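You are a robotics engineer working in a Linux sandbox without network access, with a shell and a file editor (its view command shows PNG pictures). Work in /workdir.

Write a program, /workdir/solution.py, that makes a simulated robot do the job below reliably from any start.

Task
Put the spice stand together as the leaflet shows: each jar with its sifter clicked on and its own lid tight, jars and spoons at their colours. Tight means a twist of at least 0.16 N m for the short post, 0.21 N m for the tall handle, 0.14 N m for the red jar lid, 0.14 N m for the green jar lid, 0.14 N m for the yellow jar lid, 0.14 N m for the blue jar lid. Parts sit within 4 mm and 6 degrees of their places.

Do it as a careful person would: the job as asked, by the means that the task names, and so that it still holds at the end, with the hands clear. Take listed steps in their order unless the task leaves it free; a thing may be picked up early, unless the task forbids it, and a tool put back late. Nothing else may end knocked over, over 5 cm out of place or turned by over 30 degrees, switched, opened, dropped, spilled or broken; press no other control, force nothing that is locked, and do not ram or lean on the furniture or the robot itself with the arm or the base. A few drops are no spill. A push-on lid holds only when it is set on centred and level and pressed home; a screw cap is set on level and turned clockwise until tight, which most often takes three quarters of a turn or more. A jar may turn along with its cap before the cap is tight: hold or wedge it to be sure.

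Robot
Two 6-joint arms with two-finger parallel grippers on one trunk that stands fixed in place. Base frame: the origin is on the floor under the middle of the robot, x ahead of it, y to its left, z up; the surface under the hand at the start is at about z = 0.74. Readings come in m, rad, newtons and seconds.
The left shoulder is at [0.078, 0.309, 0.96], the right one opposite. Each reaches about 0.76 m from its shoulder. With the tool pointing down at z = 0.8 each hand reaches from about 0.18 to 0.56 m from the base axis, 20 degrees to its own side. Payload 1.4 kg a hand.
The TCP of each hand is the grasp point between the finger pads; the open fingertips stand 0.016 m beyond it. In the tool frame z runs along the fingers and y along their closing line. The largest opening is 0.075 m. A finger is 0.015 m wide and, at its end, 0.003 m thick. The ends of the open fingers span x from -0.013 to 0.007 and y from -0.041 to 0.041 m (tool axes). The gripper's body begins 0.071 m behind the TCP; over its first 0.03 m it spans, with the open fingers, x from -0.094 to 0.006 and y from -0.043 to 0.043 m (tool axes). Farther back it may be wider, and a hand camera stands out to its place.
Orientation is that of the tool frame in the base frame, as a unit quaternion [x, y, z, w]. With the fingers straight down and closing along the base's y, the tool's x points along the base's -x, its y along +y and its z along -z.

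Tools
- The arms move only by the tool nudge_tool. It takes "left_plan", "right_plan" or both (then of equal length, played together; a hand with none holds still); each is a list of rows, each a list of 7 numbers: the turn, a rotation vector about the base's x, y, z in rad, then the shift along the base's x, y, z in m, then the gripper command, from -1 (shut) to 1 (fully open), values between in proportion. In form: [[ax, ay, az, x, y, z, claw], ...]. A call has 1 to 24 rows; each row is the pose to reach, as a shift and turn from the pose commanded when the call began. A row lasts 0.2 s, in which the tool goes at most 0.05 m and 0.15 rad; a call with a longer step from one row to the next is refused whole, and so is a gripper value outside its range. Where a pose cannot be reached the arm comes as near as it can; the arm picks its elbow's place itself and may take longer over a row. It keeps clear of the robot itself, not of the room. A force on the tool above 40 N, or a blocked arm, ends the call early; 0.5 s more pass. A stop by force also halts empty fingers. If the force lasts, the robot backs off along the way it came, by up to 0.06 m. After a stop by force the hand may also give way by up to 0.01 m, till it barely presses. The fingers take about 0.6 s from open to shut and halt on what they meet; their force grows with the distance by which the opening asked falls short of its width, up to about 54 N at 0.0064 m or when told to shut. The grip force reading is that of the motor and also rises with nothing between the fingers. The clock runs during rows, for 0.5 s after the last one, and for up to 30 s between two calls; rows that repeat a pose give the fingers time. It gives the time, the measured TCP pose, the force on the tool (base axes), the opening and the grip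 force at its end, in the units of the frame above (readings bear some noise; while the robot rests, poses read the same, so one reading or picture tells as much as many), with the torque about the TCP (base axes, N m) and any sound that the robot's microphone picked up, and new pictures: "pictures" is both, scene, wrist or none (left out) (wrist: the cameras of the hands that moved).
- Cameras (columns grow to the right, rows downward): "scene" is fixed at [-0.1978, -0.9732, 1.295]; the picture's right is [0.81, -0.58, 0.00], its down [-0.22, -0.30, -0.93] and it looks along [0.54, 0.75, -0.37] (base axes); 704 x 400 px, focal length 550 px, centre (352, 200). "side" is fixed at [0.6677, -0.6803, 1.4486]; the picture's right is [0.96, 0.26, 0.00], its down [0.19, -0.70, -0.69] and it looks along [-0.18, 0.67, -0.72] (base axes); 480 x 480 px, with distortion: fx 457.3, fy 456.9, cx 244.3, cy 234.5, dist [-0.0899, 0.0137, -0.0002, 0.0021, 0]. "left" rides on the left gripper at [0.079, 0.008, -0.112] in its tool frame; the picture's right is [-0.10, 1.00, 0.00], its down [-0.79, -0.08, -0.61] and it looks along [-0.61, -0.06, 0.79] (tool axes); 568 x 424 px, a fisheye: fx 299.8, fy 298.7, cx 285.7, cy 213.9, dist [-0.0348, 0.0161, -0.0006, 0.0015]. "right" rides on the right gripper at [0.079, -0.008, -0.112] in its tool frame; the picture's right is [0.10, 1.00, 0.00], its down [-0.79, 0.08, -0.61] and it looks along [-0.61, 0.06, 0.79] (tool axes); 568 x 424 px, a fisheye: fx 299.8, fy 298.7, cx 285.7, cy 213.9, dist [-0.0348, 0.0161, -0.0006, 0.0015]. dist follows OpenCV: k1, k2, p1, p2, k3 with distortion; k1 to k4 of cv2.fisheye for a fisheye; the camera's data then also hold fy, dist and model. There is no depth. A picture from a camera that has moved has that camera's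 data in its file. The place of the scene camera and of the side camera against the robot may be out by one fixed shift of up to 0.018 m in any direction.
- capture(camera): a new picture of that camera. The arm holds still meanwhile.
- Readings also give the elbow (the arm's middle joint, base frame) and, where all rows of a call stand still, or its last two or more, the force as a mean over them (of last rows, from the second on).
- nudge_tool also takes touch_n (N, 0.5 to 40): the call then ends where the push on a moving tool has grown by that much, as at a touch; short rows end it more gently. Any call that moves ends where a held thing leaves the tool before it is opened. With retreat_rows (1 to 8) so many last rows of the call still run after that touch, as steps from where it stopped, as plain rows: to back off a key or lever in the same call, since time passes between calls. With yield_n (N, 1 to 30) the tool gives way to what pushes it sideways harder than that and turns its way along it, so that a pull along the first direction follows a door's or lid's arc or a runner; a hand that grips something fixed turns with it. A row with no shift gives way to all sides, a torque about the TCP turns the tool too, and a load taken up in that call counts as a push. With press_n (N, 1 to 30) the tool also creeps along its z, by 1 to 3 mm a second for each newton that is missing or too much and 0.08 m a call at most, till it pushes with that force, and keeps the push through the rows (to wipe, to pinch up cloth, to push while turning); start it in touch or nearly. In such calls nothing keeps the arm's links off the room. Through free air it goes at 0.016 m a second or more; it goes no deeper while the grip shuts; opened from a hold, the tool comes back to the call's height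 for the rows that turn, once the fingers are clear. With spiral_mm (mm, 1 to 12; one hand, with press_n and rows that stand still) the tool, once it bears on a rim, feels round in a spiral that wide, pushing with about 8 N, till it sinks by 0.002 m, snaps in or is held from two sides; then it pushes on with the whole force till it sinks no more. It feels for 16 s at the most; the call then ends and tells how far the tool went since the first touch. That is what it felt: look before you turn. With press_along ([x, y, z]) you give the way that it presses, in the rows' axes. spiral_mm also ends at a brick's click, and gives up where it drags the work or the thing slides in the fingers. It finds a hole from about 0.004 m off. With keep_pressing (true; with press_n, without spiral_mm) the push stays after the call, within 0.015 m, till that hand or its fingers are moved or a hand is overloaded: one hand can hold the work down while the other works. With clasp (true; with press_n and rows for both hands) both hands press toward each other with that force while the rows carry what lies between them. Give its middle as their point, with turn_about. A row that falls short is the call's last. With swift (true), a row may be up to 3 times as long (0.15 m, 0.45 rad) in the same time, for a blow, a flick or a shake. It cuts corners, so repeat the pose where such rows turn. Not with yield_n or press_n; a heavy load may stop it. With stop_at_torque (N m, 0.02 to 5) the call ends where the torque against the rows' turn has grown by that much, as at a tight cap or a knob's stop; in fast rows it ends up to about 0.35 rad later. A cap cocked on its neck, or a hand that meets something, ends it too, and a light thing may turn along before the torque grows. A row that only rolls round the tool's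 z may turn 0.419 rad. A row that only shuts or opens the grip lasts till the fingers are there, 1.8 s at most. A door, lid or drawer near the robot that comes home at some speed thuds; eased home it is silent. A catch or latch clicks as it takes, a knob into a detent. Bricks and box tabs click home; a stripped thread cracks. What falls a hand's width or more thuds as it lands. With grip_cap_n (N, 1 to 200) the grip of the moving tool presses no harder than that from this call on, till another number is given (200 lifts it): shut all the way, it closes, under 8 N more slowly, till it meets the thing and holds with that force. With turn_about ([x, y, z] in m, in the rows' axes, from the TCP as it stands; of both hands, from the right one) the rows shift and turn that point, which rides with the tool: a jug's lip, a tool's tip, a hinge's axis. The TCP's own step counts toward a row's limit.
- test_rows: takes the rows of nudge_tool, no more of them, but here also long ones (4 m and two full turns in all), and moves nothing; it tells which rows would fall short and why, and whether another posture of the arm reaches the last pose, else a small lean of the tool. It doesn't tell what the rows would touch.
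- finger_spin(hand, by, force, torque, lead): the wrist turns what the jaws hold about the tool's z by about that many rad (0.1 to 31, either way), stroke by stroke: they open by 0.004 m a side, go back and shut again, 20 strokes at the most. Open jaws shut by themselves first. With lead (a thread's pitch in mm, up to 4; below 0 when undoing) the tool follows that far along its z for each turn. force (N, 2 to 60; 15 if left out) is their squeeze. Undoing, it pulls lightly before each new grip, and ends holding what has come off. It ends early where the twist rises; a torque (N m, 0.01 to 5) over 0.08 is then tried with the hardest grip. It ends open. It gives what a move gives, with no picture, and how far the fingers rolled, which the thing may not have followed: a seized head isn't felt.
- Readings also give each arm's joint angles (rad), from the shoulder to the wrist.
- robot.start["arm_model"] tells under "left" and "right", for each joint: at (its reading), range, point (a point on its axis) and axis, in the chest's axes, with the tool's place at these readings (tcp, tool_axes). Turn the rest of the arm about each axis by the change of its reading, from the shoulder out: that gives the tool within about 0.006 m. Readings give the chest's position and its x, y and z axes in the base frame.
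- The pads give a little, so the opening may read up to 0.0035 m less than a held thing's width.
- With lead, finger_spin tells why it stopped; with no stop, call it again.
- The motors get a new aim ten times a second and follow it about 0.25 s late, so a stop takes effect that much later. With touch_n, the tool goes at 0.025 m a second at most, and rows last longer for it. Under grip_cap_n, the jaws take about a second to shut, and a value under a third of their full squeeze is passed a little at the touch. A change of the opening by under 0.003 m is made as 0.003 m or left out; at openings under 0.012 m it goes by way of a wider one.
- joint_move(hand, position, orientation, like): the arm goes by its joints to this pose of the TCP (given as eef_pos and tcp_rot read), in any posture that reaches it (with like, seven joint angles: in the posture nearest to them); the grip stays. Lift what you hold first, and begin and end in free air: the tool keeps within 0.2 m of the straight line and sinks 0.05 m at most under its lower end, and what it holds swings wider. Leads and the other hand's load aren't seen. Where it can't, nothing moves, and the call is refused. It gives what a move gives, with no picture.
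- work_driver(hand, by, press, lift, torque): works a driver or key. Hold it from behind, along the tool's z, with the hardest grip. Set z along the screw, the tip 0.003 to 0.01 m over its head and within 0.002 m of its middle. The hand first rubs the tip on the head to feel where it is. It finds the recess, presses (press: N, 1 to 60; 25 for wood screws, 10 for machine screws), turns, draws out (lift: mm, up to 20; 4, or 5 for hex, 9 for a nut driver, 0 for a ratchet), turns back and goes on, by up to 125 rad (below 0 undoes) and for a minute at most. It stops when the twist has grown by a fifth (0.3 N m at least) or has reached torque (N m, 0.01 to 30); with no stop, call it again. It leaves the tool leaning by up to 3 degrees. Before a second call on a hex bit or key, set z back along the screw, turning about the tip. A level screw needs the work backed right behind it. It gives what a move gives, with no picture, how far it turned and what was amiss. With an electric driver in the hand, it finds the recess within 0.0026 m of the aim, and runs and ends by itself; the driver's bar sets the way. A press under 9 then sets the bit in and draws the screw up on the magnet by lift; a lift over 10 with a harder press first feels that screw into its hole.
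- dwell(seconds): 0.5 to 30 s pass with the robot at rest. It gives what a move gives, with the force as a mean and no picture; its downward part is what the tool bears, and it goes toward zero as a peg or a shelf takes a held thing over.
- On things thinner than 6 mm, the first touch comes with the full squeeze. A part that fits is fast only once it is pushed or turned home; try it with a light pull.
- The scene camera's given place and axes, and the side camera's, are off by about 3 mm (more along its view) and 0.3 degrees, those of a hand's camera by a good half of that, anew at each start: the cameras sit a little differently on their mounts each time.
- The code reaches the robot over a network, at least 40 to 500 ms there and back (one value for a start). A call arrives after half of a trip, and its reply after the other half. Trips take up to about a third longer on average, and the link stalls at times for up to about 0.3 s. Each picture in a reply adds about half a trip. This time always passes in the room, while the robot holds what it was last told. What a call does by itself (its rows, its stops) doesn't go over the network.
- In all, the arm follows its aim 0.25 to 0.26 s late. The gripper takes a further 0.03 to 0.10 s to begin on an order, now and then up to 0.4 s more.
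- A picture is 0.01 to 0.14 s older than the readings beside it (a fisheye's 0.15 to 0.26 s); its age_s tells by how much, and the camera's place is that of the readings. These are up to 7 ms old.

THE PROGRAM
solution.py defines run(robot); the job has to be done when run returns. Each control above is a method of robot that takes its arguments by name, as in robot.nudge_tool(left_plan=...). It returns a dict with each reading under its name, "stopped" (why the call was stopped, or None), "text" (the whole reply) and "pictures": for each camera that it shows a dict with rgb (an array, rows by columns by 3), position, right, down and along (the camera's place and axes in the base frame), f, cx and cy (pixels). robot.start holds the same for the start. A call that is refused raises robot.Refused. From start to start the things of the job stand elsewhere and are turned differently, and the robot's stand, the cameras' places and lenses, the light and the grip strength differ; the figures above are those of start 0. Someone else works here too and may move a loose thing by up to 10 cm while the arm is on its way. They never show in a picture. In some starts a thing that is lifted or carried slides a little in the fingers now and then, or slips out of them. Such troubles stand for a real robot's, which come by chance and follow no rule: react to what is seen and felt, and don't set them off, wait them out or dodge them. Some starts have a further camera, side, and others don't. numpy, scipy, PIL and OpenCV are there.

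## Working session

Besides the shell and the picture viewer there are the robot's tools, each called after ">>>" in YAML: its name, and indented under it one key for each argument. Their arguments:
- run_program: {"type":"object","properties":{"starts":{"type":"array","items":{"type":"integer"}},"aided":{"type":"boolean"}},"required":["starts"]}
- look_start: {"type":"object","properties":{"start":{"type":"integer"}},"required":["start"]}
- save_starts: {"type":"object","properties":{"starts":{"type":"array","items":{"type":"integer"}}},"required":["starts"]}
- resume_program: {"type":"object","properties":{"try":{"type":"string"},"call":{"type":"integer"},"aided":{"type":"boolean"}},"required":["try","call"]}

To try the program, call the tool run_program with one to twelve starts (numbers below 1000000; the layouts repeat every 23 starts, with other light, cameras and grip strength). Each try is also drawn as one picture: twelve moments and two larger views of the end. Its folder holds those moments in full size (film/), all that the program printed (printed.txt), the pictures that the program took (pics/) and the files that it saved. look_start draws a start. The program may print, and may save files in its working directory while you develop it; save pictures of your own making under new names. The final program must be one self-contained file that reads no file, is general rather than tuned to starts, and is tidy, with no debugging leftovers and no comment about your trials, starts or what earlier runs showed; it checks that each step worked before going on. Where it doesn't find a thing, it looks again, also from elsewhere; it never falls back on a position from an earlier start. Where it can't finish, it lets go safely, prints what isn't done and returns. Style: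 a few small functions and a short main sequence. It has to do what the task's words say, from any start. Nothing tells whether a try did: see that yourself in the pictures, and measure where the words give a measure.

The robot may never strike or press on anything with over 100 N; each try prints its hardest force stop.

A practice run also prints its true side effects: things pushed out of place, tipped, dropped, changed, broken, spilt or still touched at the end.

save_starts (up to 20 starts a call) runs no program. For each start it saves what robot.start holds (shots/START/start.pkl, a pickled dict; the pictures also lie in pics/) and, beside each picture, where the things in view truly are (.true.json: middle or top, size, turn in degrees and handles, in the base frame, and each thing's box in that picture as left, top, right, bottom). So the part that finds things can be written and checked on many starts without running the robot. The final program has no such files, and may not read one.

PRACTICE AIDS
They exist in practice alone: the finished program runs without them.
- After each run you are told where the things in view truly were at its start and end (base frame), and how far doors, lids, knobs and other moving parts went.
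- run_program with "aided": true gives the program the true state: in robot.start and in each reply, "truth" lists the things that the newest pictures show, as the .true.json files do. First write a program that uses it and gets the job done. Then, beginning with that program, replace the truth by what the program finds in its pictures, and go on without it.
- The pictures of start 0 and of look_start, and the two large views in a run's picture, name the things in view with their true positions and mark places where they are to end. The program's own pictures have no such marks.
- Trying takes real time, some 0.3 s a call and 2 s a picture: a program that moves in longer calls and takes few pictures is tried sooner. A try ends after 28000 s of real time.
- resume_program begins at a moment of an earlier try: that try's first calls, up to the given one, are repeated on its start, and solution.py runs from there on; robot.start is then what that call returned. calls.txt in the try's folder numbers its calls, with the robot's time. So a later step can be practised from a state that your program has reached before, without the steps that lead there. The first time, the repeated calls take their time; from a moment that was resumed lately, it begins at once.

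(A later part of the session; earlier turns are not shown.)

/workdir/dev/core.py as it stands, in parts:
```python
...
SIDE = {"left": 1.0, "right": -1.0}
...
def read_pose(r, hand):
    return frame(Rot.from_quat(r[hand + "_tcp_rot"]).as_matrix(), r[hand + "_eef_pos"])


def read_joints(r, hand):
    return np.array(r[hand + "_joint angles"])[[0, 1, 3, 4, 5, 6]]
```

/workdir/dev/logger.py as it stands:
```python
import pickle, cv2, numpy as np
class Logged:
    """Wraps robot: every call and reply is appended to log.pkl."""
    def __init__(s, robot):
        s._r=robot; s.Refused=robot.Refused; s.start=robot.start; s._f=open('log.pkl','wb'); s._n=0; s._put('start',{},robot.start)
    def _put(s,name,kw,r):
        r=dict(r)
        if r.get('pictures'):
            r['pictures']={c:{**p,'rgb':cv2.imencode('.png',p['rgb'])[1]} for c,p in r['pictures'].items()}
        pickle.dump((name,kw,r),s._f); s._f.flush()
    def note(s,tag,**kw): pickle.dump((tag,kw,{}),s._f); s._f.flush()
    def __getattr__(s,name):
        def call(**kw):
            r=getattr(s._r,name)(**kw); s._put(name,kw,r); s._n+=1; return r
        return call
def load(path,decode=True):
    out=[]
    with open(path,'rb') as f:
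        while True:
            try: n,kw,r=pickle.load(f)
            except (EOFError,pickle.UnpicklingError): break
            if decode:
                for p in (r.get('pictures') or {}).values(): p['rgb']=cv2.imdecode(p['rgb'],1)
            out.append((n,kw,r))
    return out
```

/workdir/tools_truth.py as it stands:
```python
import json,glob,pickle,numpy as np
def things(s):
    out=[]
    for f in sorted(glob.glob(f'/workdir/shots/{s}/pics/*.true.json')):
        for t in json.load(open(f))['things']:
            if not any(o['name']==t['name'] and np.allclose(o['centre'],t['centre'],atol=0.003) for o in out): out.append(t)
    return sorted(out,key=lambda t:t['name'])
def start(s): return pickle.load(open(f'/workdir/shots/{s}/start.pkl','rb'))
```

```bash
cd /workdir; mkdir -p src; cat > src/a_geometry.py <<'E'
"""Puts the spice stand together: post, plate, handle, jars, sifters, lids, spoons."""
import cv2
import numpy as np
from scipy.optimize import least_squares
from scipy.spatial.transform import Rotation

# ---------------------------------------------------------------- geometry

X, Y, Z = np.eye(3)
TABLE = 0.74
MM = 0.001


def norm(v):
    return np.linalg.norm(v, axis=-1)


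def unit(v):
    return v / np.maximum(norm(v), 1e-12)[..., None]


def turn(v):
    v = np.asarray(v, float)
    return Rotation.from_rotvec(v.reshape(-1, 3)).as_matrix().reshape(v.shape[:-1] + (3, 3))


def rotvec(R):
    return Rotation.from_matrix(R[..., :3, :3]).as_rotvec()


def frame(R=np.eye(3), p=np.zeros(3)):
    T = np.zeros(np.broadcast_shapes(np.shape(R)[:-2], np.shape(p)[:-1]) + (4, 4))
    T[..., :3, :3], T[..., :3, 3], T[..., 3, 3] = R, p, 1
    return T


def about(axis, angle):
    return frame(turn(np.multiply.outer(angle, axis)))


def shift(p):
    return frame(p=p)


def twist(v):
    return frame(turn(v[:3]), v[3:6])


def inv(T):
    return np.linalg.inv(T)


def apply(T, points):
    return points @ np.swapaxes(T[..., :3, :3], -1, -2) + (T[:3, 3] if T.ndim == 2 else T[..., None, :3, 3])


def polar(radius, angle):
    return np.stack([radius * np.cos(angle), radius * np.sin(angle), 0 * radius * angle], -1)


def circle(n):
    return np.arange(n) * 2 * np.pi / n


def adjoint(T):
    """Maps a small turn and shift in the frame T to the same motion in the base frame."""
    R = T[:3, :3]
    return np.block([[R, np.zeros((3, 3))], [np.cross(T[:3, 3], R.T).T, R]])


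def tool_pose(p, yaw=0.0, pitch=0.0, roll=0.0):
    """The tool at p, leaning by pitch from straight down toward the heading yaw."""
    return shift(p) @ about(Z, yaw) @ about(Y, np.pi - pitch) @ about(Z, roll)


# ---------------------------------------------------------------- kinematics

LIMITS = np.array([[-2.58, 3.01], [-1.53, 2.05], [0.035, 3.05], [-1.535, 1.535], [0.035, 3.10], [-2.06, 2.06]])


def shoulder(side):
    return np.array([0.06, 0.3 * side, 0.96])


def links(side, q):
    """The frames of the six joints and of the tool, for one or many sets of joint angles."""
    steps = [shift(shoulder(side)) @ about(Z, -side * q[..., 0]),
             shift(0.02 * X) @ about(Y, q[..., 1]),
             shift(0.264 * Z) @ about(Y, q[..., 2] - np.pi / 2),
             shift([0.245, 0, 0.06]) @ about(Y, q[..., 3] - np.pi / 2),
             shift(-0.074 * Z) @ about(X, side * (q[..., 4] - np.pi / 2)),
             about(Z, side * q[..., 5]),
             about(Y, np.pi) @ shift([0.044, 0, 0.1663])]
    for k in range(1, 7):
        steps[k] = steps[k - 1] @ steps[k]
    return steps


def fk(side, q):
    return links(side, q)[-1]


def screws(side, q):
    """The motion (turn, then shift of the base origin) that each joint gives the tool."""
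    chain = links(side, q)
    axes = np.array([T[:3, :3] @ axis for T, axis in zip(chain, (-side * Z, Y, Y, Y, side * X, side * Z))])
    return np.hstack([axes, np.cross([T[:3, 3] for T in chain[:6]], axes)]).T


def jacobian(side, q, point):
    S = screws(side, q)
    return S[3:] + np.cross(S[:3].T, point).T


def ik(side, T):
    """Joint angles for one or many tool poses, and how far (rad) they keep from any limit."""
    x, z = T[..., :3, 0], T[..., :3, 2]
    hub = T[..., :3, 3] - 0.044 * x - 0.1663 * z - shoulder(side)
    heading = np.arctan2(hub[..., 1], hub[..., 0])
    out, across = polar(1, heading), polar(1, heading + np.pi / 2)
    pitch = np.arctan2((z * out).sum(-1), -z[..., 2])
    swing = np.arcsin(np.clip((z * across).sum(-1), -1, 1))
    unrolled = -np.cos(pitch)[..., None] * out - np.sin(pitch)[..., None] * Z
    roll = np.arctan2((np.cross(unrolled, x) * z).sum(-1), (unrolled * x).sum(-1))
    r = norm(hub[..., :2]) - 0.02 - 0.074 * np.sin(pitch)
    h = hub[..., 2] + 0.074 * np.cos(pitch)
    upper, fore, crook = 0.264, np.hypot(0.245, 0.06), np.arctan2(0.06, 0.245)
    stretch = (r * r + h * h - upper ** 2 - fore ** 2) / (2 * upper * fore)
    bend = np.arccos(np.clip(stretch, -1, 1))
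    lift = np.arctan2(r, h) - np.arctan2(fore * np.sin(bend), upper + fore * np.cos(bend))
    q = np.stack([-side * heading, lift, bend + crook, np.pi - pitch - lift - bend - crook,
                  np.pi / 2 + side * swing, -side * roll], -1)
    spare = np.minimum(q - LIMITS[:, 0], LIMITS[:, 1] - q).min(-1)
    return q, np.minimum(spare, np.where(stretch < 1, 0.4 * bend, 1 - stretch))
E
cat > /tmp/t.py <<'E'
import sys; sys.path[:0]=['/workdir/dev','/workdir/src']
import core, time
from a_geometry import *
from logger import load
rng=np.random.default_rng(0)
q=rng.uniform(LIMITS[:,0],LIMITS[:,1],(5,6))
for h,s in core.SIDE.items():
    print(max(abs(fk(s,q)[i]-core.fk(h,q[i])).max() for i in range(5)), abs(jacobian(s,q[0],fk(s,q[0])[:3,3])-core.jacobian(h,q[0])[:3]).max())
    T=tool_pose([.4,.1,.9],.3,.4,.5); print(abs(T-core.tool_pose([.4,.1,.9],.3,.4,.5)).max(),abs(fk(s,ik(s,T)[0])-T).max())
t=time.time()
for i in range(100): fk(1,q[0])
print((time.time()-t)*10,'ms')
np.set_printoptions(precision=4,suppress=True,linewidth=170)
for st in (0,4,11):
  L=load(f'/workdir/runs/009_start{st}/log.pkl',False)
  for h in core.SIDE:
    M=[inv(core.read_pose(r,h))@frame(np.array([p['right'],p['down'],p['along']]).T,p['position']) for n,k,r in L for c,p in (r.get('pictures') or {}).items() if c==h]
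    M=np.array(M); print(st,h,M.mean(0)[:3,3],M.std(0)[:3].max(0), [ (p['f'],p['fy'],p['cx'],p['cy']) for c,p in L[0][2]['pictures'].items() if c==h])
    e=np.array([np.array(r[h+'_eef_pos'])-core.fk(h,core.read_joints(r,h))[:3,3] for n,k,r in L]); print(e.mean(0),e.std(0))
print({k:v for k,v in L[0][2]['pictures']['left'].items() if k!='rgb'})
E
python3 /tmp/t.py
```

```text
4.440892098500626e-16 1.6653345369377348e-16
2.220446049250313e-16 5.551115123125783e-16
4.440892098500626e-16 1.6653345369377348e-16
2.220446049250313e-16 2.220446049250313e-16
0.08460283279418945 ms
0 left [ 0.0785  0.0079 -0.1132] [0.0009 0.001  0.0011 0.0004] [(299.8, 298.7, 285.7, 213.9)]
[-0.0001 -0.0001  0.    ] [0.0002 0.0002 0.0002]
0 right [ 0.0789 -0.0088 -0.1123] [0.0009 0.0008 0.0009 0.0006] [(299.8, 298.7, 285.7, 213.9)]
[-0.      0.0001 -0.0001] [0.0002 0.0002 0.0003]
4 left [ 0.0788  0.0074 -0.1131] [0.0009 0.0008 0.001  0.0002] [(299.8, 298.7, 285.7, 213.9)]
[-0.0001  0.     -0.    ] [0.0002 0.0002 0.0002]
4 right [ 0.0794 -0.0071 -0.1125] [0.0007 0.0005 0.0007 0.0005] [(299.8, 298.7, 285.7, 213.9)]
[-0.0001 -0.     -0.0001] [0.0002 0.0002 0.0002]
11 left [ 0.0786  0.008  -0.113 ] [0.0011 0.0013 0.0009 0.0002] [(299.8, 298.7, 285.7, 213.9)]
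[-0.0001  0.     -0.    ] [0.0002 0.0002 0.0002]
11 right [ 0.0787 -0.0086 -0.1123] [0.0007 0.0006 0.0007 0.0005] [(299.8, 298.7, 285.7, 213.9)]
[ 0.  0. -0.] [0.0001 0.0002 0.0002]
{'position': array([0.2273, 0.1446, 1.0705]), 'right': array([0.1008, 0.9949, 0.0082]), 'down': array([ 0.778 , -0.084 ,  0.6227]), 'along': array([ 0.6202, -0.0563, -0.7824]), 'f': 299.8, 'cx': 285.7, 'cy': 213.9, 'fy': 298.7, 'dist': array([-0.0348,  0.0161, -0.0006,  0.0015]), 'model': 'fisheye', 'age_s': 0.232}
```

```bash
cd /workdir; cat > /tmp/sift.py <<'E'
import sys; sys.path[:0]=['/workdir/dev','/workdir/src','/workdir']
import time,pickle
from a_geometry import *
from logger import load
from tools_truth import things
np.set_printoptions(precision=2,suppress=True,linewidth=170)
SIDE=dict(left=1,right=-1)
class V:
    def __init__(s,h,r,p):
        s.h=h; s.side=SIDE[h]; q=np.array(r[h+'_joint angles'])[[0,1,3,4,5,6]]; s.q=q
        s.M=inv(fk(s.side,q))@frame(np.array([p['right'],p['down'],p['along']]).T,p['position'])
        s.f=np.array([p['f'],p['fy']]); s.c=np.array([p['cx'],p['cy']])-.5; s.k=p['dist']; s.rgb=p['rgb']
    def pose(s,x):
        a=x[:12] if s.side>0 else x[12:]
        return fk(s.side,s.q+a[:6])@s.M@twist(a[6:])
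    def rays(s,u):
        v=(u-s.c)/s.f; d=norm(v); t=np.linspace(0,1.4,200); t=np.interp(d,t*np.polyval([*s.k[::-1],1],t*t),t)
        return np.c_[unit(v)*np.sin(t)[:,None],np.cos(t)]
    def pix(s,P):
        Xc=apply(inv(s.T),P); r=norm(Xc[...,:2])+1e-12; t=np.arctan2(r,Xc[...,2])
        return Xc[...,:2]*(t*np.polyval([*s.k[::-1],1],t*t)/r)[...,None]*s.f+s.c
def calib(st):
    L=load(f'/workdir/runs/009_start{st}/log.pkl')
    Vs=[V(c,r,p) for n,k,r in L[1:] for c,p in (r.get('pictures') or {}).items()]
    t0=time.time(); sift=cv2.SIFT_create(500,contrastThreshold=.03); x=np.zeros(24)
    for v in Vs:
        g=cv2.cvtColor(v.rgb,cv2.COLOR_RGB2GRAY); m=cv2.erode((cv2.blur(g,(7,7))>60).astype(np.uint8),np.ones((5,5))); m[330:]=0
        kp,v.des=sift.detectAndCompute(g,m); v.r=v.rays(np.array([k.pt for k in kp])-.25)
    I=[];A=[];B=[]
    for i,a in enumerate(Vs):
        for j,b in enumerate(Vs[:i]):
            for m,n in cv2.BFMatcher().knnMatch(a.des,b.des,2):
                if m.distance<.7*n.distance: I.append((i,j)); A.append(a.r[m.queryIdx]); B.append(b.r[m.trainIdx])
    I,A,B=map(np.array,(I,A,B)); t1=time.time()
    sig=np.tile([.01,.012,.012,.02,.025,.06,.004,.004,.004,.0015,.0015,.0015],2)
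    def res(x):
        T=np.array([v.pose(x) for v in Vs]); Ta,Tb=T[I[:,0]],T[I[:,1]]
        a=np.einsum('nij,nj->ni',Ta[:,:3,:3],A); b=np.einsum('nij,nj->ni',Tb[:,:3,:3],B); t=unit(Ta[:,:3,3]-Tb[:,:3,3])
        return (np.cross(a,b)*t).sum(1)/np.hypot(norm(np.cross(t,a)),norm(np.cross(t,b)))
    for sc in (.03,.008,.003):
        x=least_squares(lambda x:np.r_[res(x)/sc,x/sig*.5],x,loss='cauchy',x_scale=sig).x
    e=res(x); print(st,len(I),'inl',(abs(e)<.005).mean().round(2),'med mrad',(np.median(abs(e))*1e3).round(2),np.degrees(x[:6]),np.degrees(x[12:18]),'t',round(t1-t0,1),round(time.time()-t1,1))
    for v in Vs: v.T=v.pose(x)
    return Vs
def grid(z,px=.002): 
    x,y=np.meshgrid(np.arange(.86,.12,-px),np.arange(.40,-.52,-px),indexing='ij'); return np.stack([x,y,0*x+TABLE+z],-1)
def fused(Vs,z):
    G=grid(z); S=[]
    for v in Vs:
        u=v.pix(G).astype(np.float32); im=cv2.remap(v.rgb,u,None,cv2.INTER_LINEAR).astype(np.float32)
        ok=(im.max(2)>60)&(u[...,1]<260)&(norm(G-v.T[:3,3])<.55); im[~ok]=np.nan; S.append(im)
    return np.nan_to_num(np.nanmedian(S,0)).astype(np.uint8)
if __name__=='__main__':
    import warnings; warnings.simplefilter('ignore'); ims=[]
    for st in [0,2,3,4,5,11,12,14,16,20,21,22]:
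        Vs=calib(st); im=fused(Vs,.0135)[...,::-1].copy()
        for t in things(st): cv2.circle(im,(int(round((.4-t['centre'][1])/.002)),int(round((.86-t['centre'][0])/.002))),1,(255,0,255),-1)
        ims.append(im); pickle.dump([v.T for v in Vs],open(f'/tmp/T{st}.pkl','wb'))
    cv2.imwrite('pics/a.png',np.vstack([np.hstack(ims[i:i+4]) for i in range(0,12,4)]))
E
python3 /tmp/sift.py
```

```text
0 3123 inl 0.73 med mrad 1.56 [ 0.26 -0.72  4.77 -2.69  0.9  -3.61] [ 0.23  1.01 -2.29  3.72 -1.19 -1.69] t 0.6 2.2
2 3208 inl 0.7 med mrad 2.04 [-2.49  0.73  4.78 -3.99 -0.64 -0.92] [ 2.91  1.53  0.02 -4.8   0.73  3.19] t 0.5 1.6
3 3001 inl 0.7 med mrad 1.66 [-0.78  1.07  4.53 -6.92 -2.95 -3.37] [-0.08  1.7   2.73 -4.44  2.1  -0.28] t 0.5 1.5
4 3354 inl 0.64 med mrad 2.25 [-1.46  0.84  3.13 -3.2  -0.71 -3.3 ] [ 0.17 -0.03  4.38 -6.6  -2.01  0.91] t 0.6 2.2
5 3147 inl 0.68 med mrad 1.82 [-0.84  0.05  1.23 -2.05  0.16 -2.52] [ 0.58  0.19 -0.35 -3.   -1.27 -2.91] t 0.6 1.3
11 2837 inl 0.63 med mrad 2.26 [ 0.2   1.11  0.93 -2.26 -0.25  2.14] [-0.22  1.16  0.97 -1.03  1.33 -2.45] t 0.6 2.2
12 2583 inl 0.61 med mrad 2.59 [-1.31  0.7   0.24  0.18  0.01  3.03] [ 1.28  1.79 -3.29  0.98  0.05 -1.97] t 0.5 2.5
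14 2704 inl 0.64 med mrad 2.0 [-0.98  2.21 -1.16  2.68  0.39 -2.09] [ 0.64  1.26 -0.68  0.42 -0.11 -1.82] t 0.5 1.4
16 3967 inl 0.78 med mrad 1.25 [ 2.19  0.73  2.31 -3.36  0.43  2.16] [-2.18  1.38  1.6   2.59 -0.01 -0.24] t 0.5 1.5
20 3342 inl 0.74 med mrad 1.33 [ 0.78  0.25  3.39 -4.25 -0.   -1.86] [-0.55  0.6   2.37 -1.33 -0.42  2.18] t 0.5 1.4
21 2899 inl 0.72 med mrad 1.96 [-1.66  1.43 -1.55  3.34  0.55 -3.43] [ 0.67  1.93 -6.18  4.51 -1.93  1.86] t 0.6 2.0
22 3559 inl 0.76 med mrad 1.6 [-0.91  1.01  1.68  1.63 -1.51  0.05] [-0.18  0.92  1.64  1.27 -1.17 -1.77] t 0.6 1.5
```

View /workdir/pics/a.png

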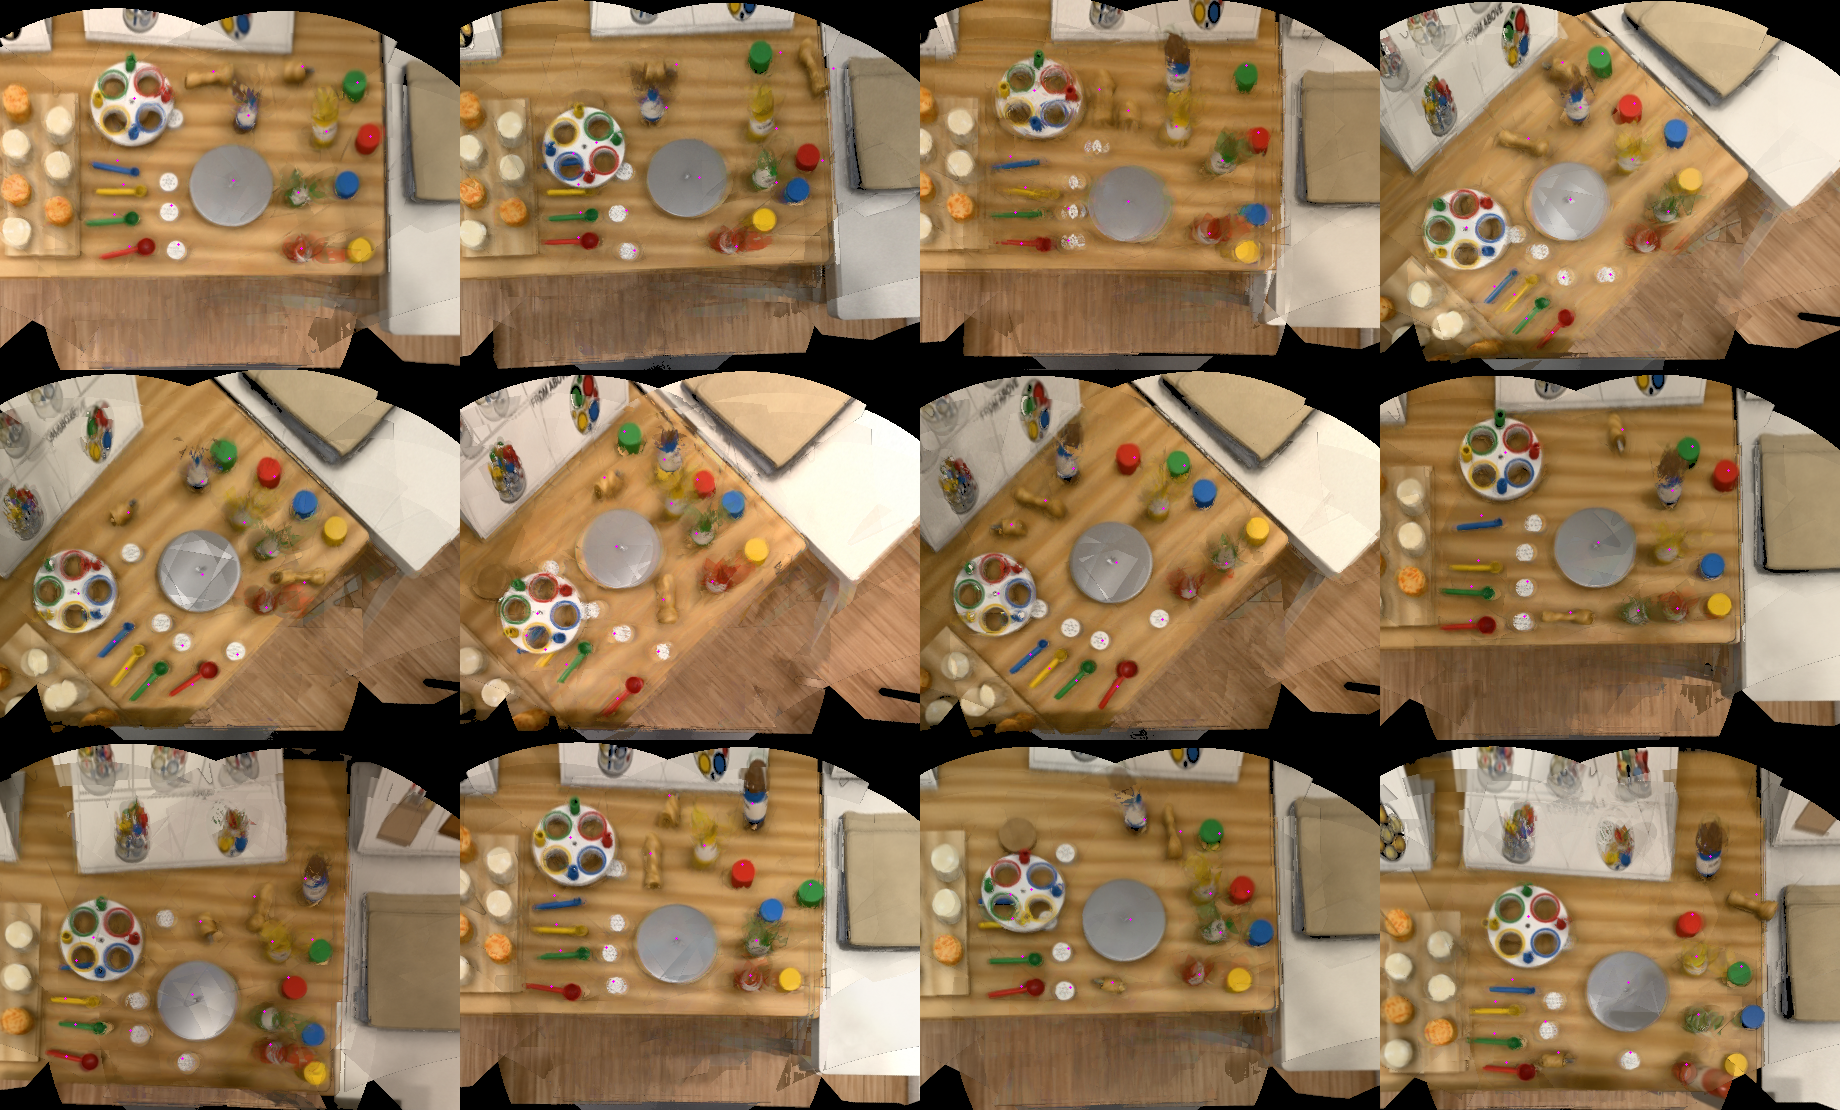

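```bash
cd /workdir; python3 - <<'E'
s=open('/tmp/sift.py').read()
s=s.replace("""    for sc in (.03,.008,.003):
        x=least_squares(lambda x:np.r_[res(x)/sc,x/sig*.5],x,loss='cauchy',x_scale=sig).x
""","""    for sc in (.06,.03,.015,.008,.005,.004,.004):
        e=res(x); J=np.array([(res(x+d*1e-2)-e)*100 for d in np.diag(sig)]).T; w=1/(1+(e/sc)**2)**2; w*=60/w.sum()/.003**2
        x=x-sig*np.linalg.solve((J.T*w)@J+np.eye(24),(J.T*w)@e+x/sig)
""")
s=s.replace("ims.append(im);","ims.append(im[:300]);")
open('/tmp/sift.py','w').write(s)
E
python3 /tmp/sift.py
cat > /tmp/col.py <<'E'
import sys; sys.path.insert(0,'/tmp')
from sift import *
from collections import defaultdict
D=defaultdict(list); W=[]
for st in [0,2,3,4,5,11,12,14,16,20,21,22]:
    L=load(f'/workdir/runs/009_start{st}/log.pkl')
    Vs=[V(c,r,p) for n,k,r in L[1:] for c,p in (r.get('pictures') or {}).items()]
    for v,T in zip(Vs,pickle.load(open(f'/tmp/T{st}.pkl','rb'))): v.T=T
    th=things(st); b=np.array([t for t in th if 'base' in t['name']][0]['centre'])
    for v in Vs:
        im=cv2.blur(v.rgb,(3,3)).astype(float)+8
        lg=np.log(im); ch=np.stack([lg[...,0]-lg[...,1],lg[...,1]-lg[...,2],lg[...,1]],-1)
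        def get(P):
            u=v.pix(np.atleast_2d(P)); ok=(u>5).all(1)&(u<[560,160]).all(1); u=u[ok].round().astype(int); return ch[u[:,1],u[:,0]]
        w=get(np.r_[b[:2],TABLE]+polar(np.repeat([.1,.12,.14,.16],60),np.tile(circle(60),4)))
        if len(w)<30: continue
        w=np.median(w,0); W.append((st,v.side,*w))
        for t in th:
            n=t['name']; c=np.array(t['centre'])
            if 'lid' in n: c[2]=.7606
            elif 'jar' in n: c[2]=.82
            elif 'base' in n: c=c+[.04,0,0]
            elif 'plate' in n: c=c+[.012,0.012,-.003]
            elif 'spoon' in n: continue
            for k in get(c): D[n].append(np.r_[k,k-w])
W=np.array(W)
for st in np.unique(W[:,0]):
    print(int(st),*[ (W[(W[:,0]==st)&(W[:,1]==s)][:,2:].mean(0),W[(W[:,0]==st)&(W[:,1]==s)][:,2:].std(0)) for s in (1,-1)])
for n,d in D.items(): d=np.array(d); print('%-20s'%n,len(d),np.median(d,0),(np.percentile(d,84,axis=0)-np.percentile(d,16,axis=0))/2)
E
python3 /tmp/col.py | sed 's/array//g'
```

```text
0 3123 inl 0.7 med mrad 2.22 [ 0.26  0.51  0.37  0.75  1.06 -3.73] [-0.07  0.35  0.12  0.98 -0.96 -1.64] t 0.6 0.3
2 3208 inl 0.65 med mrad 2.86 [-0.35  0.95 -0.03 -0.3  -0.07 -1.21] [ 0.98 -0.02 -1.03 -2.47  0.72  3.17] t 0.5 0.3
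3 3001 inl 0.69 med mrad 2.35 [-0.01  0.45 -0.41 -1.44 -2.71 -3.1 ] [ 0.04  0.37 -0.35 -0.46  2.09 -0.11] t 0.5 0.3
4 3354 inl 0.63 med mrad 3.02 [-0.41  0.21 -0.11  0.18 -0.11 -2.76] [-0.17 -0.09 -0.43 -1.77 -1.84  0.82] t 0.5 0.3
5 3147 inl 0.68 med mrad 2.3 [-0.07  0.12 -0.44 -0.47  0.39 -2.17] [ 0.2  -0.15 -0.59 -2.2  -1.39 -2.92] t 0.5 0.3
11 2837 inl 0.63 med mrad 2.84 [ 0.01  0.28 -0.19 -0.49 -0.06  2.15] [-0.25  0.29  0.    0.01  1.15 -2.59] t 0.5 0.3
12 2583 inl 0.6 med mrad 2.75 [-0.04  0.59 -0.08  0.33  0.14  3.03] [ 0.48  0.33 -0.24 -0.96 -0.2  -1.95] t 0.5 0.3
14 2704 inl 0.62 med mrad 2.51 [-0.21  1.12  0.46  1.6   0.75 -1.75] [ 0.52  0.41  0.05  0.25  0.   -1.68] t 0.5 0.3
16 3967 inl 0.74 med mrad 2.2 [ 0.67  0.32 -0.01 -0.51  0.16  2.39] [-0.44  0.99  0.71  2.38  0.48 -0.4 ] t 0.5 0.4
20 3342 inl 0.72 med mrad 1.84 [ 0.27  0.15 -0.15 -0.66  0.05 -1.93] [ 0.01  0.47  0.11  0.61 -0.13  2.21] t 0.5 0.4
21 2899 inl 0.7 med mrad 2.6 [-0.23  0.83  0.37  1.51  0.94 -3.32] [ 0.34  0.19 -0.08 -0.17 -1.82  2.27] t 0.5 0.4
22 3559 inl 0.73 med mrad 2.12 [-0.47  0.69  0.7   2.15 -1.37  0.08] [-0.13  0.56  0.69  2.28 -0.91 -1.49] t 0.5 0.4
0 (([0.27, 0.44, 5.07]), ([0.01, 0.03, 0.08])) (([0.25, 0.45, 4.96]), ([0.  , 0.01, 0.06]))
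2 (([0.24, 0.44, 4.94]), ([0.  , 0.03, 0.1 ])) (([0.26, 0.52, 4.72]), ([0.01, 0.08, 0.2 ]))
3 (([0.28, 0.51, 4.89]), ([0.01, 0.04, 0.06])) (([0.31, 0.56, 4.84]), ([0.01, 0.01, 0.07]))
4 (([0.23, 0.4 , 4.98]), ([0.01, 0.02, 0.05])) (([0.26, 0.48, 5.02]), ([0.  , 0.01, 0.05]))
5 (([0.24, 0.42, 5.02]), ([0.01, 0.03, 0.05])) (([0.27, 0.53, 4.87]), ([0.01, 0.02, 0.1 ]))
11 (([0.28, 0.45, 4.96]), ([0.01, 0.04, 0.07])) (([0.32, 0.53, 5.02]), ([0.01, 0.02, 0.1 ]))
12 (([0.26, 0.47, 4.89]), ([0.01, 0.04, 0.06])) (([0.3 , 0.58, 4.87]), ([0.01, 0.02, 0.04]))
14 (([0.29, 0.51, 4.87]), ([0.01, 0.04, 0.08])) (([0.27, 0.61, 4.71]), ([0.  , 0.07, 0.1 ]))
16 (([0.26, 0.47, 4.88]), ([0.01, 0.05, 0.02])) (([0.31, 0.59, 4.56]), ([0.01, 0.04, 0.05]))
20 (([0.26, 0.4 , 4.98]), ([0.01, 0.05, 0.08])) (([0.26, 0.5 , 4.89]), ([0.  , 0.01, 0.09]))
21 (([0.22, 0.45, 4.9 ]), ([0.  , 0.02, 0.05])) (([0.28, 0.56, 4.77]), ([0.  , 0.01, 0.06]))
22 (([0.24, 0.47, 4.92]), ([0.01, 0.03, 0.07])) (([0.27, 0.5 , 4.91]), ([0.01, 0.02, 0.07]))
paprika spice jar    47 [ 0.89  0.78  4.33  0.61  0.26 -0.53] [0.06 0.16 0.19 0.04 0.12 0.12]
red jar lid          62 [ 1.33  0.46  3.95  1.03 -0.04 -0.89] [0.14 0.15 0.28 0.13 0.14 0.18]
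sage spice jar       49 [-0.01  0.65  4.65 -0.28  0.15 -0.18] [0.03 0.13 0.22 0.01 0.11 0.16]
allspice spice jar   48 [ 0.35  0.61  4.36  0.09  0.14 -0.59] [0.04 0.14 0.19 0.05 0.12 0.14]
green jar lid        50 [-0.71  0.74  4.92 -1.01  0.22  0.02] [0.13 0.11 0.15 0.13 0.08 0.09]
holder plate         54 [ 0.02  0.1   5.19 -0.23 -0.35  0.33] [0.1  0.26 0.41 0.11 0.27 0.36]
mustard spice jar    59 [ 0.21  1.19  5.09 -0.07  0.68  0.18] [0.03 0.14 0.16 0.02 0.1  0.08]
short post           83 [ 0.3   0.77  4.73  0.03  0.24 -0.12] [0.04 0.25 0.25 0.04 0.23 0.27]
spice stand base     110 [ 0.05  0.05  4.92 -0.22 -0.44  0.02] [0.03 0.03 0.22 0.02 0.05 0.18]
tall handle          80 [ 0.31  0.74  4.71  0.03  0.24 -0.15] [0.04 0.18 0.28 0.03 0.17 0.23]
white sifter         167 [ 0.03  0.06  5.34 -0.23 -0.43  0.43] [0.02 0.02 0.13 0.02 0.06 0.14]
```

```bash
cd /workdir; cat > /tmp/h.py <<'E'
import sys; sys.path.insert(0,'/tmp')
from sift import *
rows=[]
for st,name in ((14,'tall handle'),(11,'tall handle'),(22,'short post'),(21,'short post')):
    L=load(f'/workdir/runs/009_start{st}/log.pkl')
    Vs=[V(c,r,p) for n,k,r in L[1:] for c,p in (r.get('pictures') or {}).items()]
    for v,T in zip(Vs,pickle.load(open(f'/tmp/T{st}.pkl','rb'))): v.T=T
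    t=[t for t in things(st) if t['name']==name][0]; c=np.array(t['centre']); a=np.radians(t['yaw']); ax=polar(1,a)
    Vs=[v for v in Vs if (v.pix(c)>20).all() and (v.pix(c)<[550,150]).all()]; Vs.sort(key=lambda v:norm(v.T[:3,3]-c)); row=[]
    for v in Vs[:3]:
        b=unit(np.cross(ax,v.T[:3,3]-c)); i,j=np.meshgrid(np.arange(-70,70,.25),np.arange(-30,30,.25))
        im=cv2.remap(v.rgb,v.pix(c+(i[...,None]*ax+j[...,None]*b)*MM).astype(np.float32),None,cv2.INTER_CUBIC)[...,::-1].copy()
        im[::40,::40]=(255,0,0); im[1::40,::40]=(255,0,0);im[::40,1::40]=(255,0,0);im[1::40,1::40]=(255,0,0); row.append(im)
    while len(row)<3: row.append(row[0]*0)
    rows.append(np.hstack(row))
cv2.imwrite('pics/a.png',np.vstack(rows))
E
python3 /tmp/h.py
```

```text
(no output)
```

View /workdir/pics/a.png

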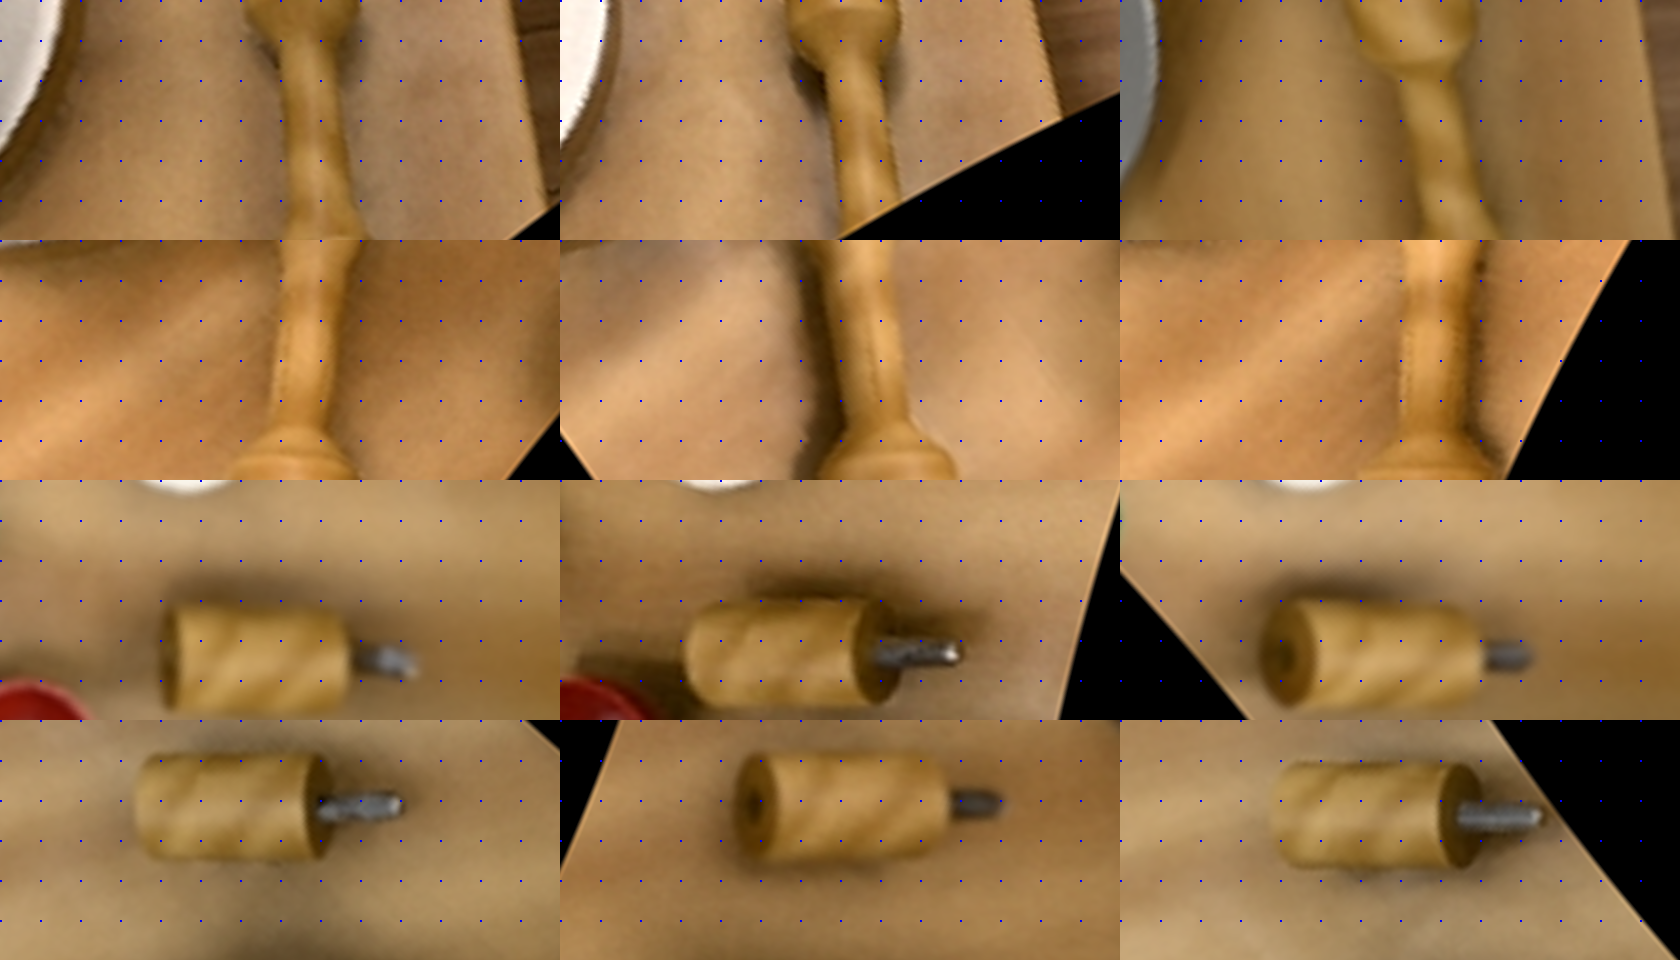

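```bash
cd /workdir; sed -i "s/for st,name in .*/for st,name in ((14,'tall handle'),(11,'tall handle'),(20,'tall handle'),(4,'tall handle')):/; s/a=np.radians(t\['yaw'\])/a=np.radians(t['yaw']+90)/" /tmp/h.py; python3 /tmp/h.py
```

```text
(no output)
```

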